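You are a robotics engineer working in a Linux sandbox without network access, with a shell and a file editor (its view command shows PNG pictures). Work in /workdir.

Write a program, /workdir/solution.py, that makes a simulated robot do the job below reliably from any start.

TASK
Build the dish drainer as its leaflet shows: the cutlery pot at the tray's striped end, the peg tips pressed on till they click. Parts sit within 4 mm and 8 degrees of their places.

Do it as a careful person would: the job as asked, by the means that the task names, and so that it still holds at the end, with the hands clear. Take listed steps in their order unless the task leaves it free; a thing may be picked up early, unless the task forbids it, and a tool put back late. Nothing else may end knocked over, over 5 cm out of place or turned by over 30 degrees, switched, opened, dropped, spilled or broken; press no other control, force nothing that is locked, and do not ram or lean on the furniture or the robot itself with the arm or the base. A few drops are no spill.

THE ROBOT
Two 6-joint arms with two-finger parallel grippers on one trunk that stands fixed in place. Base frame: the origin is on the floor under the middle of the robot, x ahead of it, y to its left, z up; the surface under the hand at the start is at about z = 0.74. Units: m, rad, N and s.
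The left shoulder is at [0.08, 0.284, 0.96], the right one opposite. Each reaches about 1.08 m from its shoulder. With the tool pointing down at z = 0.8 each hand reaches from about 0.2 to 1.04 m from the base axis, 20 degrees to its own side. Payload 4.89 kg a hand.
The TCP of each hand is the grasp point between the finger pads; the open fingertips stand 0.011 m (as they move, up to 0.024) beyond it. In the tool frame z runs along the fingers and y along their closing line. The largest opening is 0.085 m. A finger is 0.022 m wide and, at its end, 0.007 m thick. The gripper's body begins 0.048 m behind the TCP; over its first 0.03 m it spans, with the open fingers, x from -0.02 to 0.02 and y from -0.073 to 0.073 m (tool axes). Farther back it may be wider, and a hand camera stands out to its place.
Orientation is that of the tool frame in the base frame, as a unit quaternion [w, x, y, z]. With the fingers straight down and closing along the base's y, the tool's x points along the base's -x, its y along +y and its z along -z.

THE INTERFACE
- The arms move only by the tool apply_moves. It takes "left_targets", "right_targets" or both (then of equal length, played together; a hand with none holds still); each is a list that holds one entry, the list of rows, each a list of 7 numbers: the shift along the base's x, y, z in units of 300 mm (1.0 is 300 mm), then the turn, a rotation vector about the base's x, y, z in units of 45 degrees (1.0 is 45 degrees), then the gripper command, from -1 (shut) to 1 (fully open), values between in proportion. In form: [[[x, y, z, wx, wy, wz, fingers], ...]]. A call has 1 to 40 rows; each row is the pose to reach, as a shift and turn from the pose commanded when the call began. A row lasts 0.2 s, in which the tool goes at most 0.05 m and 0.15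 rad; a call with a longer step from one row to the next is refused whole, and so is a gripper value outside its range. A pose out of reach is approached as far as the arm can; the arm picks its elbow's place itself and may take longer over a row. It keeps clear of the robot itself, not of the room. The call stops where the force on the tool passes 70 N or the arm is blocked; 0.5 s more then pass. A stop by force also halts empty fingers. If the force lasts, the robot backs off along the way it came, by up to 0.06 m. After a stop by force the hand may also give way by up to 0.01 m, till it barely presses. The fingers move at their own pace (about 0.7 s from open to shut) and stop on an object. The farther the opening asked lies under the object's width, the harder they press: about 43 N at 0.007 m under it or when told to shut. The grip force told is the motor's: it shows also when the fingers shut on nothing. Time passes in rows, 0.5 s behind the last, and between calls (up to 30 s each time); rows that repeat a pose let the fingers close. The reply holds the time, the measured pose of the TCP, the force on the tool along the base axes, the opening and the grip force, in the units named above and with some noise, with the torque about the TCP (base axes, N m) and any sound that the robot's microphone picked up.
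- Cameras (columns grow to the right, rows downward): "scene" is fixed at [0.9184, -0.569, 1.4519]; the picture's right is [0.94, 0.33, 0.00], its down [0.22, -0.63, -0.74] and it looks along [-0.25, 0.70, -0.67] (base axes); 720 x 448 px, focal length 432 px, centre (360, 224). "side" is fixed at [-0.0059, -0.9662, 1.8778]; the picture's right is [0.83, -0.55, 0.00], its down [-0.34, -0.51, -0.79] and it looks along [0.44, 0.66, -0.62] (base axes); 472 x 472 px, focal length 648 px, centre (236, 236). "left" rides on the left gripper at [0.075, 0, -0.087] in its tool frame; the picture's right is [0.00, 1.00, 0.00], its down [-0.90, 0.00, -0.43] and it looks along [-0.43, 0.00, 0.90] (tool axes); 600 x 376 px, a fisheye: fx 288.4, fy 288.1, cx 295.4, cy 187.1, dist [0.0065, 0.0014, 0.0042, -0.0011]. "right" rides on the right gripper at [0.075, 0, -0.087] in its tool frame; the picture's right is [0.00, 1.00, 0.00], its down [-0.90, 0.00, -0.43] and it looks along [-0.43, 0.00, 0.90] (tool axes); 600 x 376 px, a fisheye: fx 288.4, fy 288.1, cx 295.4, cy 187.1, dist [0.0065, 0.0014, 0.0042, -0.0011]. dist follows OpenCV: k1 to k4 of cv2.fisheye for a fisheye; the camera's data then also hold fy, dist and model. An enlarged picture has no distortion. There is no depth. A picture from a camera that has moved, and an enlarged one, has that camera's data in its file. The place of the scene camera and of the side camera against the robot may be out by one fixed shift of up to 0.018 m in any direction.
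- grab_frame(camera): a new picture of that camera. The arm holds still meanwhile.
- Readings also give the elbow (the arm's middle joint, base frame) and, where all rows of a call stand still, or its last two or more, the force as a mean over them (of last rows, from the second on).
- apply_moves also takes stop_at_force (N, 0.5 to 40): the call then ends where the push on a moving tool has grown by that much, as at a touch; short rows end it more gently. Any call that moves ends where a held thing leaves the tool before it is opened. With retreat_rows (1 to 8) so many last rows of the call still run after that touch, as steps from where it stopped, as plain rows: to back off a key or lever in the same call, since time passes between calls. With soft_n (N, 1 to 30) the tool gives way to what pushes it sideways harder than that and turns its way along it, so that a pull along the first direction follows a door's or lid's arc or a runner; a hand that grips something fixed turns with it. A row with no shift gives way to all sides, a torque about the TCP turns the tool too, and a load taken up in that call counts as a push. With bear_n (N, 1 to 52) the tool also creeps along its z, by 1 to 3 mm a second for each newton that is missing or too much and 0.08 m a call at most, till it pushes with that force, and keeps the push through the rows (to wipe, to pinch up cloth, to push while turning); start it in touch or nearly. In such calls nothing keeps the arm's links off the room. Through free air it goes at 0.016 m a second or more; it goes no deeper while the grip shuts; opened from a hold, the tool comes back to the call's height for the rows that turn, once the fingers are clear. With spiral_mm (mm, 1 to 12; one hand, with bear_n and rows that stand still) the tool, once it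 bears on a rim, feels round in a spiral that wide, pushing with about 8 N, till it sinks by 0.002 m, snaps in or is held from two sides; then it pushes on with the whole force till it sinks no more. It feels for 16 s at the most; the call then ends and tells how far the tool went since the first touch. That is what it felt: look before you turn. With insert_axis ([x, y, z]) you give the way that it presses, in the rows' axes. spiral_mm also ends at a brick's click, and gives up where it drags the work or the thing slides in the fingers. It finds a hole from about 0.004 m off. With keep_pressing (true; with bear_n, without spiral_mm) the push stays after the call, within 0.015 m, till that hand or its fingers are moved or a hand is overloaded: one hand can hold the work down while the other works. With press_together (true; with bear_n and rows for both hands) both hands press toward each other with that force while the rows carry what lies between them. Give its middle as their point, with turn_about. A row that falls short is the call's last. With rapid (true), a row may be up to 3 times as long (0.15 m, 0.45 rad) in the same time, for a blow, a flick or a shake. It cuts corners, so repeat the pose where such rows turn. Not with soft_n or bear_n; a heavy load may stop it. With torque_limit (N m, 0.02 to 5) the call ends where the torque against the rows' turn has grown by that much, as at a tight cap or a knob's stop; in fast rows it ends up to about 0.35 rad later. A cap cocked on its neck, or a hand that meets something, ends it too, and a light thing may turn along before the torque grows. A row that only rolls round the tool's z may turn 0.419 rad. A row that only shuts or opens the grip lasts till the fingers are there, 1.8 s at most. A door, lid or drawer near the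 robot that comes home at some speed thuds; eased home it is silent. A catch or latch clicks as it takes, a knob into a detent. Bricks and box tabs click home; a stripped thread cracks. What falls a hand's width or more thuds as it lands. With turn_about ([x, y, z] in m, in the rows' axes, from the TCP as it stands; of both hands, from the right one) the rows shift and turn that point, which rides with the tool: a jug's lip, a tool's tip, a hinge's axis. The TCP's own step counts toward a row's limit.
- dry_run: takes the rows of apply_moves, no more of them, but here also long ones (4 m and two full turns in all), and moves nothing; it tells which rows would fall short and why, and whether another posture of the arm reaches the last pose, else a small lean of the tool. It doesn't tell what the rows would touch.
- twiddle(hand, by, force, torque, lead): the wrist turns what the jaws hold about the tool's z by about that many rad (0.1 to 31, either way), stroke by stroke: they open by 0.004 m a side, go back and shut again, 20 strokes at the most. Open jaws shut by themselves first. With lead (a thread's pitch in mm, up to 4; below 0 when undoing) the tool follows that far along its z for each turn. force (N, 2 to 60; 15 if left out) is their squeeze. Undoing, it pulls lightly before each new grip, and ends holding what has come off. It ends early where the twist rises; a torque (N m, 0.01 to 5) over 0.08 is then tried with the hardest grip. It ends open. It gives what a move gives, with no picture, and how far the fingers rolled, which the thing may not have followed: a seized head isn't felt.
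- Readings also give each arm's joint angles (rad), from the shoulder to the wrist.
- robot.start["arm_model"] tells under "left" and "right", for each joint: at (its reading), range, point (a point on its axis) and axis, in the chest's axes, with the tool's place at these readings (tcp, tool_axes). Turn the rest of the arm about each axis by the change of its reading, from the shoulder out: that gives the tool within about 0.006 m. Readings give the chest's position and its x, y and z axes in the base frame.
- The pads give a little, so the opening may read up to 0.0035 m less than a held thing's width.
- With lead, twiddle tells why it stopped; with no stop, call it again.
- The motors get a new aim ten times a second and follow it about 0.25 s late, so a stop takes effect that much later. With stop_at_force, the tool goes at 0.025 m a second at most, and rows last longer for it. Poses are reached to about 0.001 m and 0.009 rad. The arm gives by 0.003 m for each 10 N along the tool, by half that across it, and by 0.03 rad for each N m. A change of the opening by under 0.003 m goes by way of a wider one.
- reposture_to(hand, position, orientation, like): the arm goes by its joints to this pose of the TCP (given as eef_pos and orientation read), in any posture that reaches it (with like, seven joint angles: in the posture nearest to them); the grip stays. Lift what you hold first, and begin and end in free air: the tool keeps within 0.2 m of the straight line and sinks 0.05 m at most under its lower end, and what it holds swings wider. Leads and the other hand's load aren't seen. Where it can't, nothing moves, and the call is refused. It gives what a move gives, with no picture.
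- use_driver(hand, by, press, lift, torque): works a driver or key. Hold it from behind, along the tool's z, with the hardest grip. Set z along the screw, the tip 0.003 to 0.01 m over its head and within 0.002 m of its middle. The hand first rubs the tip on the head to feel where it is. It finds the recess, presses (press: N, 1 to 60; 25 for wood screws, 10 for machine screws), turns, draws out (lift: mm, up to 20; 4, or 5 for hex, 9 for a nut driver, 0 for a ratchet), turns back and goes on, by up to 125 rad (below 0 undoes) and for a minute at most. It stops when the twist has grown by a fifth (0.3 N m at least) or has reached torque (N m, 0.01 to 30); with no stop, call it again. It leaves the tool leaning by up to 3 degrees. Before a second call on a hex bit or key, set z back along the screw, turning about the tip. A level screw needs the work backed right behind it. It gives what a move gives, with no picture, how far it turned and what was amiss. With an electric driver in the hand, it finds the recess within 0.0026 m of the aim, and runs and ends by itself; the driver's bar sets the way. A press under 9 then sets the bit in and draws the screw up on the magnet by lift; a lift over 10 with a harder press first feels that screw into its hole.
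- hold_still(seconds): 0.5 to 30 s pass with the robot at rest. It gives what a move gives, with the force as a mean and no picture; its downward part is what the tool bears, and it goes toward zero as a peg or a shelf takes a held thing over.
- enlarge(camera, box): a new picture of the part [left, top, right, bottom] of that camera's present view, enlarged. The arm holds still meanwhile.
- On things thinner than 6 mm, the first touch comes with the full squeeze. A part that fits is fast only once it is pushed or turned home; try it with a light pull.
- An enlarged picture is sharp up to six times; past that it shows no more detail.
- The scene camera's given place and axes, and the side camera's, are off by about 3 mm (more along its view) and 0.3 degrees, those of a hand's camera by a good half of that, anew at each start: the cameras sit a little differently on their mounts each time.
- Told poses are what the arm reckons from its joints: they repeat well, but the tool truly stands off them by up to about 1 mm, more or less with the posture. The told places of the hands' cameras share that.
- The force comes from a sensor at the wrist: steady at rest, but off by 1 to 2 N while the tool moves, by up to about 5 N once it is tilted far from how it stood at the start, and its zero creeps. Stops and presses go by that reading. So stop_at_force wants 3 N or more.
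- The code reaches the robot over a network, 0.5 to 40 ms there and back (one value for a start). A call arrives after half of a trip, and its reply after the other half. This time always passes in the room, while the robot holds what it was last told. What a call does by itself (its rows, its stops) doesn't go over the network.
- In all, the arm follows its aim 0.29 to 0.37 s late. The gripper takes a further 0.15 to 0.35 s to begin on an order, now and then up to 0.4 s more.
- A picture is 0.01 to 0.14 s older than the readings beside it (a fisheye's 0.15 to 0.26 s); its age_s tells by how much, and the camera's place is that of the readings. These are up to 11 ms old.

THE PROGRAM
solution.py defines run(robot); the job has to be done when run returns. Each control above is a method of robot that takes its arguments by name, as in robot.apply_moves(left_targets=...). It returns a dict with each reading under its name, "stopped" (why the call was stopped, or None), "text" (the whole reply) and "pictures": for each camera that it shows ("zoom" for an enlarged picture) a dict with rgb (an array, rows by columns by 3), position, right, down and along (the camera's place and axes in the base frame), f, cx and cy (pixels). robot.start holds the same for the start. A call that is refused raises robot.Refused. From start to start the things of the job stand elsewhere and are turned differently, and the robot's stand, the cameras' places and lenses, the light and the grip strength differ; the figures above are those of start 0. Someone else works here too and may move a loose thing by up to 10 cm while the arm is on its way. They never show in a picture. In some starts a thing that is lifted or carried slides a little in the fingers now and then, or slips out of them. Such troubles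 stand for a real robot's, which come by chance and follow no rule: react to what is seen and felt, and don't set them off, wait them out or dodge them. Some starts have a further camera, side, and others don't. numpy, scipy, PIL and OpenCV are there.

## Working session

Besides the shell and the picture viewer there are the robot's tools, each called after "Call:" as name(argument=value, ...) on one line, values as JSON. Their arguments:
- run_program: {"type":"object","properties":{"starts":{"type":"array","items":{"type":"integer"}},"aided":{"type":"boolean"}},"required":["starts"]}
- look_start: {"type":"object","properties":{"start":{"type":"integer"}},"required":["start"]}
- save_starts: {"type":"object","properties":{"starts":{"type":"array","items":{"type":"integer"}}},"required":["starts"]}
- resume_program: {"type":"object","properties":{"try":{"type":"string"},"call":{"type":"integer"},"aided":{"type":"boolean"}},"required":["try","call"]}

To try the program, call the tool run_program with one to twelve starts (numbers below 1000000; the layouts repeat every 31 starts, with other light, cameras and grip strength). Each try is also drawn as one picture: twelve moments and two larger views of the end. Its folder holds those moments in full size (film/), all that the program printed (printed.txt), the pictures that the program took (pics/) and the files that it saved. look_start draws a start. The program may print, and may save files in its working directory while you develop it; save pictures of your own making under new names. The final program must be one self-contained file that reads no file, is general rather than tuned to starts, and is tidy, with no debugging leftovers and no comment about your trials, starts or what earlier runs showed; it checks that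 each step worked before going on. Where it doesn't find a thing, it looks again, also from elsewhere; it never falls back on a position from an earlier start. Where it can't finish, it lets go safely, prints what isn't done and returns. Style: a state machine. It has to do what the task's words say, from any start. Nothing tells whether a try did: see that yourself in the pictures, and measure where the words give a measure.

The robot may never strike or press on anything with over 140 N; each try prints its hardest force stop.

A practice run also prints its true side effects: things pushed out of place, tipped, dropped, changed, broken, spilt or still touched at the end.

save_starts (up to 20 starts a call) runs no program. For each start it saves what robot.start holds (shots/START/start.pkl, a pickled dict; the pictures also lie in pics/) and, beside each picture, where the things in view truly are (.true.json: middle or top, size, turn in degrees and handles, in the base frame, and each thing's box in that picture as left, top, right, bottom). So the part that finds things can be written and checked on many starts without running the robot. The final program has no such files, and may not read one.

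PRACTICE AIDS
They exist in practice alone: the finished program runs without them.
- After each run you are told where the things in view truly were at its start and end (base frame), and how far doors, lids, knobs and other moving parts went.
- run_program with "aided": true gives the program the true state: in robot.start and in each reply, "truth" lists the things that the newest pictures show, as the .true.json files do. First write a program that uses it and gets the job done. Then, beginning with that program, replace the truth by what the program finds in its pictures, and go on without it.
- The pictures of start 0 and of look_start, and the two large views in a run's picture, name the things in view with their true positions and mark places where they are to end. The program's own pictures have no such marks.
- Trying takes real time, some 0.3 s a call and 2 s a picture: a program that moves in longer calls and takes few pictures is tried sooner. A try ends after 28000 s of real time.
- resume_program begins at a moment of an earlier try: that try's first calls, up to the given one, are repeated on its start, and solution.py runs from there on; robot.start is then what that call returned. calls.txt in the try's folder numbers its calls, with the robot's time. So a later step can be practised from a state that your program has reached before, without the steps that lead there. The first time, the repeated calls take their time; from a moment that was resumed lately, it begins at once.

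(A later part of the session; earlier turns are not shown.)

Call:
run_program(starts=[65,66,67,68,69,70,71,72,73,74,75,76], aided=true)

```text
start 65: the program ran to its end; ended at 918 s after 411 calls; force stops 0; side effects: none; picture: runs/018_start65/film.png
truly, at the start (base frame, m): enamel drainer tray middle [0.876, 0.085, 0.747], turned 18.0 degrees; notched bearer middle [0.83, 0.391, 0.754], turned -94.0 degrees; drilled rail middle [0.848, 0.259, 0.753], turned 1.0 degrees; notched bearer middle [0.762, 0.467, 0.754], turned 74.0 degrees; drilled rail middle [0.856, 0.331, 0.753], turned -2.0 degrees; short peg middle [0.752, -0.158, 0.784], turned -90.0 degrees; short peg middle [0.752, -0.206, 0.784], turned -90.0 degrees; short peg middle [0.802, -0.158, 0.784], turned -90.0 degrees; short peg middle [0.802, -0.206, 0.784], turned -90.0 degrees; short peg middle [0.852, -0.158, 0.784], turned -90.0 degrees; short peg middle [0.852, -0.206, 0.784], turned -90.0 degrees; long peg middle [0.902, -0.158, 0.806], turned -90.0 degrees; long peg middle [0.902, -0.206, 0.806], turned -90.0 degrees; cutlery pot middle [0.879, -0.324, 0.782], turned -83.0 degrees; pot divider middle [0.957, -0.182, 0.793], turned -90.0 degrees; peg tip middle [0.655, -0.173, 0.749], turned 26.0 degrees
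truly, at the end (base frame, m): enamel drainer tray middle [0.675, 0.005, 0.747], turned 17.0 degrees; notched bearer middle [0.776, 0.035, 0.758], turned -163.0 degrees; drilled rail middle [0.69, -0.043, 0.769], turned 17.0 degrees; notched bearer middle [0.575, -0.026, 0.758], turned 17.0 degrees; drilled rail middle [0.66, 0.052, 0.769], turned 17.0 degrees; short peg middle [0.752, -0.158, 0.784], turned -90.0 degrees; short peg middle [0.752, -0.206, 0.784], turned -90.0 degrees; short peg middle [0.802, -0.158, 0.784], turned -90.0 degrees; short peg middle [0.802, -0.206, 0.784], turned -90.0 degrees; short peg middle [0.852, -0.158, 0.784], turned -90.0 degrees; short peg middle [0.852, -0.206, 0.784], turned -90.0 degrees; long peg middle [0.733, -0.03, 0.828], turned -90.0 degrees; long peg middle [0.703, 0.065, 0.828], turned -60.0 degrees; cutlery pot middle [0.747, 0.027, 0.824], turned 17.0 degrees; pot divider middle [0.721, -0.055, 0.768], turned 106.0 degrees; peg tip middle [0.733, -0.03, 0.889], turned 34.0 degrees
FORCED divider 3
FORCED divider 18
confirm: the divider does not show.
choose: no hand can get at the divider.
Not done, still to be fitted: short peg, short peg
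seated 9 calls 411 2269s {'grab': 85, 'appl': 736, 'enla': 108}

start 66: the program ran to its end; ended at 957 s after 440 calls; force stops 0; side effects: none; picture: runs/018_start66/film.png
truly, at the start (base frame, m): enamel drainer tray middle [0.652, 0.106, 0.747], turned -105.0 degrees; notched bearer middle [0.743, 0.448, 0.754], turned -64.0 degrees; drilled rail middle [0.722, 0.305, 0.753], turned 0.0 degrees; notched bearer middle [0.692, 0.57, 0.754], turned -107.0 degrees; drilled rail middle [0.568, 0.352, 0.753], turned 179.0 degrees; short peg middle [0.602, -0.108, 0.784], turned -90.0 degrees; short peg middle [0.602, -0.156, 0.784], turned -90.0 degrees; short peg middle [0.652, -0.108, 0.784], turned -90.0 degrees; short peg middle [0.652, -0.156, 0.784], turned -90.0 degrees; short peg middle [0.702, -0.108, 0.784], turned -90.0 degrees; short peg middle [0.702, -0.156, 0.784], turned -90.0 degrees; long peg middle [0.752, -0.108, 0.806], turned -90.0 degrees; long peg middle [0.752, -0.156, 0.806], turned -90.0 degrees; cutlery pot middle [0.803, -0.252, 0.782], turned -161.0 degrees; pot divider middle [0.807, -0.132, 0.793], turned -90.0 degrees; peg tip middle [0.52, -0.118, 0.749], turned 1.0 degrees
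truly, at the end (base frame, m): enamel drainer tray middle [0.553, 0.097, 0.747], turned -104.0 degrees; notched bearer middle [0.577, 0.199, 0.758], turned -104.0 degrees; drilled rail middle [0.6, 0.085, 0.769], turned -104.0 degrees; notched bearer middle [0.527, -0.005, 0.758], turned 76.0 degrees; drilled rail middle [0.503, 0.109, 0.769], turned -104.0 degrees; short peg middle [0.602, -0.108, 0.784], turned -90.0 degrees; short peg middle [0.602, -0.156, 0.784], turned -90.0 degrees; short peg middle [0.652, -0.108, 0.784], turned -90.0 degrees; short peg middle [0.652, -0.156, 0.784], turned -90.0 degrees; short peg middle [0.702, -0.108, 0.784], turned -90.0 degrees; short peg middle [0.702, -0.156, 0.784], turned -90.0 degrees; long peg middle [0.492, 0.066, 0.828], turned -74.0 degrees; long peg middle [0.589, 0.042, 0.828], turned -75.0 degrees; cutlery pot middle [0.533, 0.024, 0.824], turned -104.0 degrees; pot divider middle [0.53, 0.009, 0.837], turned -104.0 degrees; peg tip middle [0.494, -0.026, 0.753], turned -35.0 degrees
grasp: the fingers did not get the rail.
approach: the rail is not where it should be.
FORCED tip 9
choose: no hand can get at the tip.
FORCED divider 10
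Not done, still to be fitted: short peg, short peg
seated 9 calls 440 2139s {'grab': 106, 'appl': 792, 'enla': 101}

start 67: the program ran to its end; ended at 949 s after 433 calls; force stops 0; side effects: none; picture: runs/018_start67/film.png
truly, at the start (base frame, m): enamel drainer tray middle [0.863, -0.01, 0.747], turned -10.0 degrees; notched bearer middle [0.609, 0.341, 0.754], turned 78.0 degrees; drilled rail middle [0.859, 0.256, 0.753], turned -5.0 degrees; notched bearer middle [0.945, 0.495, 0.754], turned -102.0 degrees; drilled rail middle [0.635, 0.173, 0.753], turned -6.0 degrees; short peg middle [0.752, -0.158, 0.784], turned -90.0 degrees; short peg middle [0.752, -0.206, 0.784], turned -90.0 degrees; short peg middle [0.802, -0.158, 0.784], turned -90.0 degrees; short peg middle [0.802, -0.206, 0.784], turned -90.0 degrees; short peg middle [0.852, -0.158, 0.784], turned -90.0 degrees; short peg middle [0.852, -0.206, 0.784], turned -90.0 degrees; long peg middle [0.902, -0.158, 0.806], turned -90.0 degrees; long peg middle [0.902, -0.206, 0.806], turned -90.0 degrees; cutlery pot middle [0.936, -0.344, 0.782], turned -95.0 degrees; pot divider middle [0.957, -0.182, 0.793], turned -90.0 degrees; peg tip middle [0.704, -0.253, 0.749], turned 61.0 degrees
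truly, at the end (base frame, m): enamel drainer tray middle [0.684, 0.02, 0.747], turned -10.0 degrees; notched bearer middle [0.581, 0.036, 0.758], turned -9.0 degrees; drilled rail middle [0.692, 0.069, 0.769], turned -9.0 degrees; notched bearer middle [0.788, 0.003, 0.758], turned 170.0 degrees; drilled rail middle [0.676, -0.03, 0.769], turned -9.0 degrees; short peg middle [0.752, -0.158, 0.784], turned -90.0 degrees; short peg middle [0.752, -0.206, 0.784], turned -90.0 degrees; short peg middle [0.802, -0.158, 0.784], turned -90.0 degrees; short peg middle [0.802, -0.206, 0.784], turned -90.0 degrees; short peg middle [0.852, -0.158, 0.784], turned -90.0 degrees; short peg middle [0.852, -0.206, 0.784], turned -90.0 degrees; long peg middle [0.72, -0.037, 0.828], turned -90.0 degrees; long peg middle [0.737, 0.062, 0.828], turned -61.0 degrees; cutlery pot middle [0.759, 0.007, 0.824], turned -10.0 degrees; pot divider middle [0.776, 0.004, 0.837], turned -9.0 degrees; peg tip middle [0.737, 0.062, 0.889], turned 91.0 degrees
approach: the rail is not where it should be.
FORCED tip 6
confirm: the tip does not show.
FORCED divider 23
Not done, still to be fitted: short peg, short peg
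seated 10 calls 433 2101s {'grab': 101, 'appl': 796, 'enla': 102}

start 68: the program ran to its end; ended at 1027 s after 461 calls; force stops 0; side effects: none; picture: runs/018_start68/film.png
truly, at the start (base frame, m): enamel drainer tray middle [0.641, 0.037, 0.747], turned -17.0 degrees; notched bearer middle [0.652, 0.506, 0.754], turned -63.0 degrees; drilled rail middle [0.622, 0.245, 0.753], turned -3.0 degrees; notched bearer middle [0.74, 0.379, 0.754], turned 89.0 degrees; drilled rail middle [0.646, 0.328, 0.753], turned 4.0 degrees; short peg middle [0.552, -0.158, 0.784], turned -90.0 degrees; short peg middle [0.552, -0.206, 0.784], turned -90.0 degrees; short peg middle [0.602, -0.158, 0.784], turned -90.0 degrees; short peg middle [0.602, -0.206, 0.784], turned -90.0 degrees; short peg middle [0.652, -0.158, 0.784], turned -90.0 degrees; short peg middle [0.652, -0.206, 0.784], turned -90.0 degrees; long peg middle [0.702, -0.158, 0.806], turned -90.0 degrees; long peg middle [0.702, -0.206, 0.806], turned -90.0 degrees; cutlery pot middle [0.733, -0.322, 0.782], turned 123.0 degrees; pot divider middle [0.757, -0.182, 0.793], turned -90.0 degrees; peg tip middle [0.564, -0.295, 0.749], turned 13.0 degrees
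truly, at the end (base frame, m): enamel drainer tray middle [0.641, 0.037, 0.747], turned -17.0 degrees; notched bearer middle [0.741, 0.008, 0.758], turned 163.0 degrees; drilled rail middle [0.626, -0.011, 0.769], turned -16.0 degrees; notched bearer middle [0.54, 0.067, 0.758], turned -17.0 degrees; drilled rail middle [0.655, 0.085, 0.769], turned -16.0 degrees; short peg middle [0.552, -0.158, 0.784], turned -90.0 degrees; short peg middle [0.552, -0.206, 0.784], turned -90.0 degrees; short peg middle [0.602, -0.158, 0.784], turned -90.0 degrees; short peg middle [0.602, -0.206, 0.784], turned -90.0 degrees; short peg middle [0.652, -0.158, 0.784], turned -90.0 degrees; short peg middle [0.652, -0.206, 0.784], turned -84.0 degrees; long peg middle [0.669, -0.024, 0.828], turned -74.0 degrees; long peg middle [0.698, 0.072, 0.828], turned -60.0 degrees; cutlery pot middle [0.714, 0.015, 0.824], turned -17.0 degrees; pot divider middle [0.73, 0.01, 0.837], turned 163.0 degrees; peg tip middle [0.669, -0.024, 0.889], turned -127.0 degrees
check: the bearer sits askew.
FORCED tip 8
FORCED tip 6
FORCED divider 3
FORCED divider 8
drag_out: the divider is not where it should be.
Not done, still to be fitted: short peg, short peg
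seated 10 calls 461 2386s {'grab': 112, 'appl': 822, 'enla': 92}

start 69: the program ran to its end; ended at 632 s after 316 calls; force stops 0; side effects: none; picture: runs/018_start69/film.png
truly, at the start (base frame, m): enamel drainer tray middle [0.818, 0.087, 0.747], turned -103.0 degrees; notched bearer middle [0.826, 0.357, 0.754], turned 90.0 degrees; drilled rail middle [1.005, 0.127, 0.753], turned 97.0 degrees; notched bearer middle [0.698, 0.454, 0.754], turned 108.0 degrees; drilled rail middle [0.776, 0.292, 0.753], turned -3.0 degrees; short peg middle [0.752, -0.158, 0.784], turned -90.0 degrees; short peg middle [0.752, -0.206, 0.784], turned -90.0 degrees; short peg middle [0.802, -0.158, 0.784], turned -90.0 degrees; short peg middle [0.802, -0.206, 0.784], turned -90.0 degrees; short peg middle [0.852, -0.158, 0.784], turned -90.0 degrees; short peg middle [0.852, -0.206, 0.784], turned -90.0 degrees; long peg middle [0.902, -0.158, 0.806], turned -90.0 degrees; long peg middle [0.902, -0.206, 0.806], turned -90.0 degrees; cutlery pot middle [0.931, -0.314, 0.782], turned -70.0 degrees; pot divider middle [0.957, -0.182, 0.793], turned -90.0 degrees; peg tip middle [0.674, -0.188, 0.749], turned -144.0 degrees
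truly, at the end (base frame, m): enamel drainer tray middle [0.62, 0.026, 0.747], turned -102.0 degrees; notched bearer middle [0.597, -0.076, 0.758], turned 78.0 degrees; drilled rail middle [0.669, 0.016, 0.769], turned -103.0 degrees; notched bearer middle [0.643, 0.129, 0.758], turned 78.0 degrees; drilled rail middle [0.571, 0.036, 0.769], turned -103.0 degrees; short peg middle [0.752, -0.158, 0.784], turned -90.0 degrees; short peg middle [0.752, -0.206, 0.784], turned -90.0 degrees; short peg middle [0.802, -0.158, 0.784], turned -90.0 degrees; short peg middle [0.802, -0.206, 0.784], turned -90.0 degrees; short peg middle [0.852, -0.158, 0.784], turned -90.0 degrees; short peg middle [0.852, -0.206, 0.784], turned -90.0 degrees; long peg middle [0.561, -0.008, 0.828], turned -73.0 degrees; long peg middle [0.659, -0.029, 0.828], turned -75.0 degrees; cutlery pot middle [0.604, -0.048, 0.824], turned -103.0 degrees; pot divider middle [0.601, -0.064, 0.837], turned -103.0 degrees; peg tip middle [0.561, -0.008, 0.889], turned -129.0 degrees
FORCED tip 3
Not done, still to be fitted: short peg, short peg
seated 10 calls 316 1311s {'grab': 80, 'appl': 574, 'enla': 79}

start 70: the program ran to its end; ended at 702 s after 347 calls; force stops 0; side effects: none; picture: runs/018_start70/film.png
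truly, at the start (base frame, m): enamel drainer tray middle [0.726, 0.088, 0.747], turned 21.0 degrees; notched bearer middle [0.554, 0.453, 0.754], turned 147.0 degrees; drilled rail middle [0.711, 0.318, 0.753], turned 180.0 degrees; notched bearer middle [0.896, 0.533, 0.754], turned -88.0 degrees; drilled rail middle [0.801, 0.374, 0.753], turned 1.0 degrees; short peg middle [0.652, -0.108, 0.784], turned -90.0 degrees; short peg middle [0.652, -0.156, 0.784], turned -90.0 degrees; short peg middle [0.702, -0.108, 0.784], turned -90.0 degrees; short peg middle [0.702, -0.156, 0.784], turned -90.0 degrees; short peg middle [0.752, -0.108, 0.784], turned -90.0 degrees; short peg middle [0.752, -0.156, 0.784], turned -90.0 degrees; long peg middle [0.802, -0.108, 0.806], turned -90.0 degrees; long peg middle [0.802, -0.156, 0.806], turned -90.0 degrees; cutlery pot middle [0.984, -0.214, 0.782], turned 51.0 degrees; pot divider middle [0.857, -0.132, 0.793], turned -90.0 degrees; peg tip middle [0.592, -0.09, 0.749], turned -140.0 degrees
truly, at the end (base frame, m): enamel drainer tray middle [0.626, 0.078, 0.747], turned 21.0 degrees; notched bearer middle [0.528, 0.04, 0.758], turned 21.0 degrees; drilled rail middle [0.643, 0.031, 0.769], turned 21.0 degrees; notched bearer middle [0.724, 0.116, 0.758], turned -159.0 degrees; drilled rail middle [0.608, 0.124, 0.769], turned 21.0 degrees; short peg middle [0.652, -0.108, 0.784], turned -90.0 degrees; short peg middle [0.652, -0.156, 0.784], turned -90.0 degrees; short peg middle [0.702, -0.108, 0.784], turned -90.0 degrees; short peg middle [0.702, -0.156, 0.784], turned -90.0 degrees; short peg middle [0.752, -0.108, 0.784], turned -90.0 degrees; short peg middle [0.752, -0.156, 0.784], turned -90.0 degrees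; long peg middle [0.685, 0.046, 0.828], turned -76.0 degrees; long peg middle [0.65, 0.14, 0.828], turned -79.0 degrees; cutlery pot middle [0.696, 0.103, 0.824], turned 20.0 degrees; pot divider middle [0.711, 0.108, 0.837], turned 20.0 degrees; peg tip middle [0.685, 0.046, 0.889], turned -126.0 degrees
approach: the peg block is not where it should be.
FORCED divider 5
FORCED divider 14
Not done, still to be fitted: short peg, short peg
seated 10 calls 347 1523s {'grab': 90, 'appl': 647, 'enla': 80}

start 71: the program ran to its end; ended at 745 s after 341 calls; force stops 0; side effects: dd pot on the floor; picture: runs/018_start71/film.png
truly, at the start (base frame, m): enamel drainer tray middle [0.811, 0.09, 0.747], turned 172.0 degrees; notched bearer middle [0.808, 0.397, 0.754], turned 88.0 degrees; drilled rail middle [0.842, 0.341, 0.753], turned -4.0 degrees; notched bearer middle [1.028, 0.484, 0.754], turned 75.0 degrees; drilled rail middle [0.783, 0.571, 0.753], turned 169.0 degrees; short peg middle [0.752, -0.108, 0.784], turned -90.0 degrees; short peg middle [0.752, -0.156, 0.784], turned -90.0 degrees; short peg middle [0.802, -0.108, 0.784], turned -90.0 degrees; short peg middle [0.802, -0.156, 0.784], turned -90.0 degrees; short peg middle [0.852, -0.108, 0.784], turned -90.0 degrees; short peg middle [0.852, -0.156, 0.784], turned -90.0 degrees; long peg middle [0.902, -0.108, 0.806], turned -90.0 degrees; long peg middle [0.902, -0.156, 0.806], turned -90.0 degrees; cutlery pot middle [0.891, -0.259, 0.782], turned 150.0 degrees; pot divider middle [0.957, -0.132, 0.793], turned -90.0 degrees; peg tip middle [0.664, -0.165, 0.749], turned 66.0 degrees
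truly, at the end (base frame, m): enamel drainer tray middle [0.611, 0.06, 0.747], turned 172.0 degrees; notched bearer middle [0.715, 0.046, 0.758], turned -8.0 degrees; drilled rail middle [0.618, 0.109, 0.769], turned 172.0 degrees; notched bearer middle [0.507, 0.074, 0.758], turned -8.0 degrees; drilled rail middle [0.604, 0.01, 0.769], turned 172.0 degrees; short peg middle [0.752, -0.108, 0.784], turned -90.0 degrees; short peg middle [0.752, -0.156, 0.784], turned -90.0 degrees; short peg middle [0.802, -0.108, 0.784], turned -90.0 degrees; short peg middle [0.802, -0.156, 0.784], turned -90.0 degrees; short peg middle [0.852, -0.108, 0.784], turned -90.0 degrees; short peg middle [0.852, -0.156, 0.784], turned -90.0 degrees; long peg middle [0.574, 0.116, 0.828], turned -75.0 degrees; long peg middle [0.56, 0.016, 0.828], turned -75.0 degrees; cutlery pot middle [0.281, 0.115, 0.067], turned -112.0 degrees; pot divider middle [0.957, -0.132, 0.793], turned -90.0 degrees; peg tip middle [0.664, -0.165, 0.749], turned 66.0 degrees
FORCED pot 24
confirm: the pot does not show.
Not done, still to be fitted: pot, tip, tip, divid
seated 6 calls 341 2260s {'grab': 93, 'appl': 728, 'enla': 81}

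start 72: the program ran to its end; ended at 1177 s after 497 calls; force stops 0; side effects: none; picture: runs/018_start72/film.png
truly, at the start (base frame, m): enamel drainer tray middle [0.884, 0.05, 0.747], turned -96.0 degrees; notched bearer middle [0.952, 0.415, 0.754], turned -90.0 degrees; drilled rail middle [0.706, 0.255, 0.753], turned -3.0 degrees; notched bearer middle [0.681, 0.491, 0.754], turned -122.0 degrees; drilled rail middle [0.868, 0.34, 0.753], turned 3.0 degrees; short peg middle [0.752, -0.158, 0.784], turned -90.0 degrees; short peg middle [0.752, -0.206, 0.784], turned -90.0 degrees; short peg middle [0.802, -0.158, 0.784], turned -90.0 degrees; short peg middle [0.802, -0.206, 0.784], turned -90.0 degrees; short peg middle [0.852, -0.158, 0.784], turned -90.0 degrees; short peg middle [0.852, -0.206, 0.784], turned -90.0 degrees; long peg middle [0.902, -0.158, 0.806], turned -90.0 degrees; long peg middle [0.902, -0.206, 0.806], turned -90.0 degrees; cutlery pot middle [0.842, -0.33, 0.782], turned -1.0 degrees; pot divider middle [0.957, -0.182, 0.793], turned -90.0 degrees; peg tip middle [0.652, -0.236, 0.749], turned -26.0 degrees
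truly, at the end (base frame, m): enamel drainer tray middle [0.623, 0.032, 0.747], turned -96.0 degrees; notched bearer middle [0.613, -0.072, 0.758], turned 85.0 degrees; drilled rail middle [0.574, 0.037, 0.769], turned -96.0 degrees; notched bearer middle [0.634, 0.137, 0.758], turned 85.0 degrees; drilled rail middle [0.673, 0.028, 0.769], turned -96.0 degrees; short peg middle [0.752, -0.158, 0.784], turned -90.0 degrees; short peg middle [0.752, -0.206, 0.784], turned -90.0 degrees; short peg middle [0.802, -0.158, 0.784], turned -90.0 degrees; short peg middle [0.802, -0.206, 0.784], turned -90.0 degrees; short peg middle [0.852, -0.158, 0.784], turned -90.0 degrees; short peg middle [0.852, -0.206, 0.784], turned -90.0 degrees; long peg middle [0.57, -0.008, 0.828], turned -75.0 degrees; long peg middle [0.669, -0.017, 0.828], turned -76.0 degrees; cutlery pot middle [0.616, -0.043, 0.824], turned -95.0 degrees; pot divider middle [0.615, -0.06, 0.837], turned 85.0 degrees; peg tip middle [0.57, -0.008, 0.889], turned 110.0 degrees
approach: the rail is not where it should be.
FORCED tip 9
FORCED divider 12
grasp: the fingers did not get the divider.
FORCED divider 15
drag_out: the divider is not where it should be.
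Not done, still to be fitted: short peg, short peg
seated 10 calls 497 2521s {'grab': 114, 'appl': 938, 'enla': 109}

start 73: the program ran to its end; ended at 664 s after 326 calls; force stops 0; side effects: none; picture: runs/018_start73/film.png
truly, at the start (base frame, m): enamel drainer tray middle [0.732, 0.156, 0.747], turned -137.0 degrees; notched bearer middle [0.676, 0.533, 0.754], turned 76.0 degrees; drilled rail middle [0.741, 0.371, 0.753], turned 6.0 degrees; notched bearer middle [0.771, 0.647, 0.754], turned -100.0 degrees; drilled rail middle [0.689, 0.451, 0.753], turned -171.0 degrees; short peg middle [0.652, -0.058, 0.784], turned -90.0 degrees; short peg middle [0.652, -0.106, 0.784], turned -90.0 degrees; short peg middle [0.702, -0.058, 0.784], turned -90.0 degrees; short peg middle [0.702, -0.106, 0.784], turned -90.0 degrees; short peg middle [0.752, -0.058, 0.784], turned -90.0 degrees; short peg middle [0.752, -0.106, 0.784], turned -90.0 degrees; long peg middle [0.802, -0.058, 0.806], turned -90.0 degrees; long peg middle [0.802, -0.106, 0.806], turned -90.0 degrees; cutlery pot middle [0.875, -0.205, 0.782], turned -79.0 degrees; pot divider middle [0.857, -0.082, 0.793], turned -90.0 degrees; peg tip middle [0.593, -0.146, 0.749], turned 139.0 degrees
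truly, at the end (base frame, m): enamel drainer tray middle [0.532, 0.116, 0.747], turned -138.0 degrees; notched bearer middle [0.61, 0.187, 0.758], turned 43.0 degrees; drilled rail middle [0.499, 0.153, 0.769], turned -138.0 degrees; notched bearer middle [0.455, 0.045, 0.758], turned -138.0 degrees; drilled rail middle [0.566, 0.079, 0.769], turned -138.0 degrees; short peg middle [0.652, -0.058, 0.784], turned -90.0 degrees; short peg middle [0.652, -0.106, 0.784], turned -90.0 degrees; short peg middle [0.702, -0.058, 0.784], turned -90.0 degrees; short peg middle [0.702, -0.106, 0.784], turned -90.0 degrees; short peg middle [0.752, -0.058, 0.784], turned -90.0 degrees; short peg middle [0.752, -0.106, 0.784], turned -90.0 degrees; long peg middle [0.465, 0.123, 0.828], turned -61.0 degrees; long peg middle [0.533, 0.048, 0.828], turned -76.0 degrees; cutlery pot middle [0.476, 0.065, 0.824], turned -138.0 degrees; pot divider middle [0.464, 0.055, 0.837], turned -138.0 degrees; peg tip middle [0.465, 0.123, 0.889], turned 169.0 degrees
approach: the rail is not where it should be.
FORCED divider 19
Not done, still to be fitted: short peg, short peg
seated 10 calls 326 1531s {'grab': 76, 'appl': 565, 'enla': 77}

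start 74: the program ran to its end; ended at 622 s after 308 calls; force stops 0; side effects: none; picture: runs/018_start74/film.png
truly, at the start (base frame, m): enamel drainer tray middle [0.79, 0.078, 0.747], turned -158.0 degrees; notched bearer middle [0.678, 0.389, 0.754], turned -85.0 degrees; drilled rail middle [0.849, 0.276, 0.753], turned 6.0 degrees; notched bearer middle [0.821, 0.46, 0.754], turned -90.0 degrees; drilled rail middle [0.833, 0.342, 0.753], turned 180.0 degrees; short peg middle [0.702, -0.158, 0.784], turned -90.0 degrees; short peg middle [0.702, -0.206, 0.784], turned -90.0 degrees; short peg middle [0.752, -0.158, 0.784], turned -90.0 degrees; short peg middle [0.752, -0.206, 0.784], turned -90.0 degrees; short peg middle [0.802, -0.158, 0.784], turned -90.0 degrees; short peg middle [0.802, -0.206, 0.784], turned -90.0 degrees; long peg middle [0.852, -0.158, 0.806], turned -90.0 degrees; long peg middle [0.852, -0.206, 0.806], turned -90.0 degrees; cutlery pot middle [0.802, -0.306, 0.782], turned 130.0 degrees; pot divider middle [0.907, -0.182, 0.793], turned -90.0 degrees; peg tip middle [0.535, -0.216, 0.749], turned -55.0 degrees
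truly, at the end (base frame, m): enamel drainer tray middle [0.631, -0.002, 0.747], turned -157.0 degrees; notched bearer middle [0.728, 0.037, 0.758], turned -157.0 degrees; drilled rail middle [0.612, 0.043, 0.769], turned -158.0 degrees; notched bearer middle [0.534, -0.042, 0.758], turned -157.0 degrees; drilled rail middle [0.651, -0.048, 0.769], turned -158.0 degrees; short peg middle [0.702, -0.158, 0.784], turned -90.0 degrees; short peg middle [0.702, -0.206, 0.784], turned -90.0 degrees; short peg middle [0.752, -0.158, 0.784], turned -90.0 degrees; short peg middle [0.752, -0.206, 0.784], turned -90.0 degrees; short peg middle [0.802, -0.158, 0.784], turned -89.0 degrees; short peg middle [0.802, -0.206, 0.784], turned -91.0 degrees; long peg middle [0.57, 0.026, 0.828], turned -75.0 degrees; long peg middle [0.609, -0.065, 0.828], turned -75.0 degrees; cutlery pot middle [0.561, -0.031, 0.824], turned -157.0 degrees; pot divider middle [0.545, -0.037, 0.837], turned 23.0 degrees; peg tip middle [0.57, 0.026, 0.889], turned -40.0 degrees
FORCED divider 4
FORCED divider 13
Not done, still to be fitted: short peg, short peg
seated 10 calls 308 1434s {'grab': 83, 'appl': 578, 'enla': 76}

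start 75: the program ran to its end; ended at 826 s after 381 calls; force stops 0; side effects: none; picture: runs/018_start75/film.png
truly, at the start (base frame, m): enamel drainer tray middle [0.674, 0.063, 0.747], turned 32.0 degrees; notched bearer middle [0.649, 0.441, 0.754], turned -70.0 degrees; drilled rail middle [0.765, 0.266, 0.753], turned -3.0 degrees; notched bearer middle [0.849, 0.457, 0.754], turned 175.0 degrees; drilled rail middle [0.772, 0.32, 0.753], turned 0.0 degrees; short peg middle [0.652, -0.158, 0.784], turned -90.0 degrees; short peg middle [0.652, -0.206, 0.784], turned -90.0 degrees; short peg middle [0.702, -0.158, 0.784], turned -90.0 degrees; short peg middle [0.702, -0.206, 0.784], turned -90.0 degrees; short peg middle [0.752, -0.158, 0.784], turned -90.0 degrees; short peg middle [0.752, -0.206, 0.784], turned -90.0 degrees; long peg middle [0.802, -0.158, 0.806], turned -90.0 degrees; long peg middle [0.802, -0.206, 0.806], turned -90.0 degrees; cutlery pot middle [0.811, -0.337, 0.782], turned 94.0 degrees; pot divider middle [0.857, -0.182, 0.793], turned -90.0 degrees; peg tip middle [0.566, -0.172, 0.749], turned 5.0 degrees
truly, at the end (base frame, m): enamel drainer tray middle [0.653, 0.033, 0.747], turned 32.0 degrees; notched bearer middle [0.564, -0.023, 0.758], turned -148.0 degrees; drilled rail middle [0.68, -0.009, 0.769], turned 32.0 degrees; notched bearer middle [0.742, 0.089, 0.758], turned 32.0 degrees; drilled rail middle [0.627, 0.075, 0.769], turned 32.0 degrees; short peg middle [0.652, -0.158, 0.784], turned -90.0 degrees; short peg middle [0.652, -0.206, 0.784], turned -90.0 degrees; short peg middle [0.702, -0.158, 0.784], turned -90.0 degrees; short peg middle [0.702, -0.206, 0.784], turned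 -90.0 degrees; short peg middle [0.752, -0.158, 0.784], turned -90.0 degrees; short peg middle [0.752, -0.206, 0.784], turned -90.0 degrees; long peg middle [0.718, 0.015, 0.828], turned -73.0 degrees; long peg middle [0.665, 0.099, 0.828], turned -60.0 degrees; cutlery pot middle [0.718, 0.073, 0.824], turned 32.0 degrees; pot divider middle [0.732, 0.082, 0.837], turned 32.0 degrees; peg tip middle [0.718, 0.015, 0.889], turned 22.0 degrees
FORCED divider 7
FORCED divider 16
drag_out: the divider is not where it should be.
Not done, still to be fitted: short peg, short peg
seated 10 calls 381 2045s {'grab': 94, 'appl': 750, 'enla': 92}

start 76: the program ran to its end; ended at 895 s after 407 calls; force stops 0; side effects: none; picture: runs/018_start76/film.png
truly, at the start (base frame, m): enamel drainer tray middle [0.78, 0.035, 0.747], turned -171.0 degrees; notched bearer middle [0.852, 0.392, 0.754], turned -91.0 degrees; drilled rail middle [0.764, 0.229, 0.753], turned 6.0 degrees; notched bearer middle [0.871, 0.462, 0.754], turned 85.0 degrees; drilled rail middle [0.867, 0.323, 0.753], turned 171.0 degrees; short peg middle [0.752, -0.158, 0.784], turned -90.0 degrees; short peg middle [0.752, -0.206, 0.784], turned -90.0 degrees; short peg middle [0.802, -0.158, 0.784], turned -90.0 degrees; short peg middle [0.802, -0.206, 0.784], turned -90.0 degrees; short peg middle [0.852, -0.158, 0.784], turned -90.0 degrees; short peg middle [0.852, -0.206, 0.784], turned -90.0 degrees; long peg middle [0.902, -0.158, 0.806], turned -90.0 degrees; long peg middle [0.902, -0.206, 0.806], turned -90.0 degrees; cutlery pot middle [0.869, -0.321, 0.782], turned -73.0 degrees; pot divider middle [0.957, -0.182, 0.793], turned -90.0 degrees; peg tip middle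 [0.706, -0.238, 0.749], turned -173.0 degrees
truly, at the end (base frame, m): enamel drainer tray middle [0.642, -0.052, 0.747], turned -175.0 degrees; notched bearer middle [0.747, -0.043, 0.758], turned -175.0 degrees; drilled rail middle [0.639, -0.003, 0.769], turned -175.0 degrees; notched bearer middle [0.538, -0.063, 0.758], turned 5.0 degrees; drilled rail middle [0.647, -0.103, 0.769], turned -174.0 degrees; short peg middle [0.752, -0.158, 0.784], turned -90.0 degrees; short peg middle [0.752, -0.206, 0.784], turned -90.0 degrees; short peg middle [0.802, -0.158, 0.784], turned -90.0 degrees; short peg middle [0.802, -0.206, 0.784], turned -90.0 degrees; short peg middle [0.852, -0.158, 0.784], turned -90.0 degrees; short peg middle [0.852, -0.206, 0.784], turned -90.0 degrees; long peg middle [0.594, -0.007, 0.828], turned -78.0 degrees; long peg middle [0.602, -0.107, 0.828], turned -78.0 degrees; cutlery pot middle [0.568, -0.06, 0.824], turned -174.0 degrees; pot divider middle [0.682, -0.16, 0.763], turned -13.0 degrees; peg tip middle [0.594, -0.007, 0.889], turned -173.0 degrees
FORCED pot 8
FORCED tip 6
FORCED divider 18
grasp: the fingers did not get the divider.
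drag_out: the divider is not where it should be.
grasp: the fingers met something at the divider.
Not done, still to be fitted: divider, short peg, 
seated 9 calls 407 2272s {'grab': 100, 'appl': 816, 'enla': 93}
```

```bash
cd /workdir && ls && wc -l src/*.py && cat build.sh && diff -r src dev/bak/src_018 && echo same
```

```text
build.sh
dev
log.txt
pics
runs
shots
solution.py
src
start0
view
   106 src/10_geometry.py
   372 src/20_shapes.py
   258 src/30_vision.py
   185 src/40_arms.py
   350 src/50_room.py
   211 src/60_finding.py
   539 src/70_job.py
    93 src/90_debug.py
  2114 total
#!/bin/bash
# build.sh [final]
cd /workdir
python - "$1" <<'PY'
import glob,sys
fs=sorted(glob.glob('src/[0-8]*.py' if sys.argv[1]=='final' else 'src/*.py'))
open('solution.py','w').write('\n\n\n'.join(open(f).read().strip('\n') for f in fs)+'\n')
PY
python -c "import solution" && rm -rf __pycache__ && wc -l solution.py
same
```

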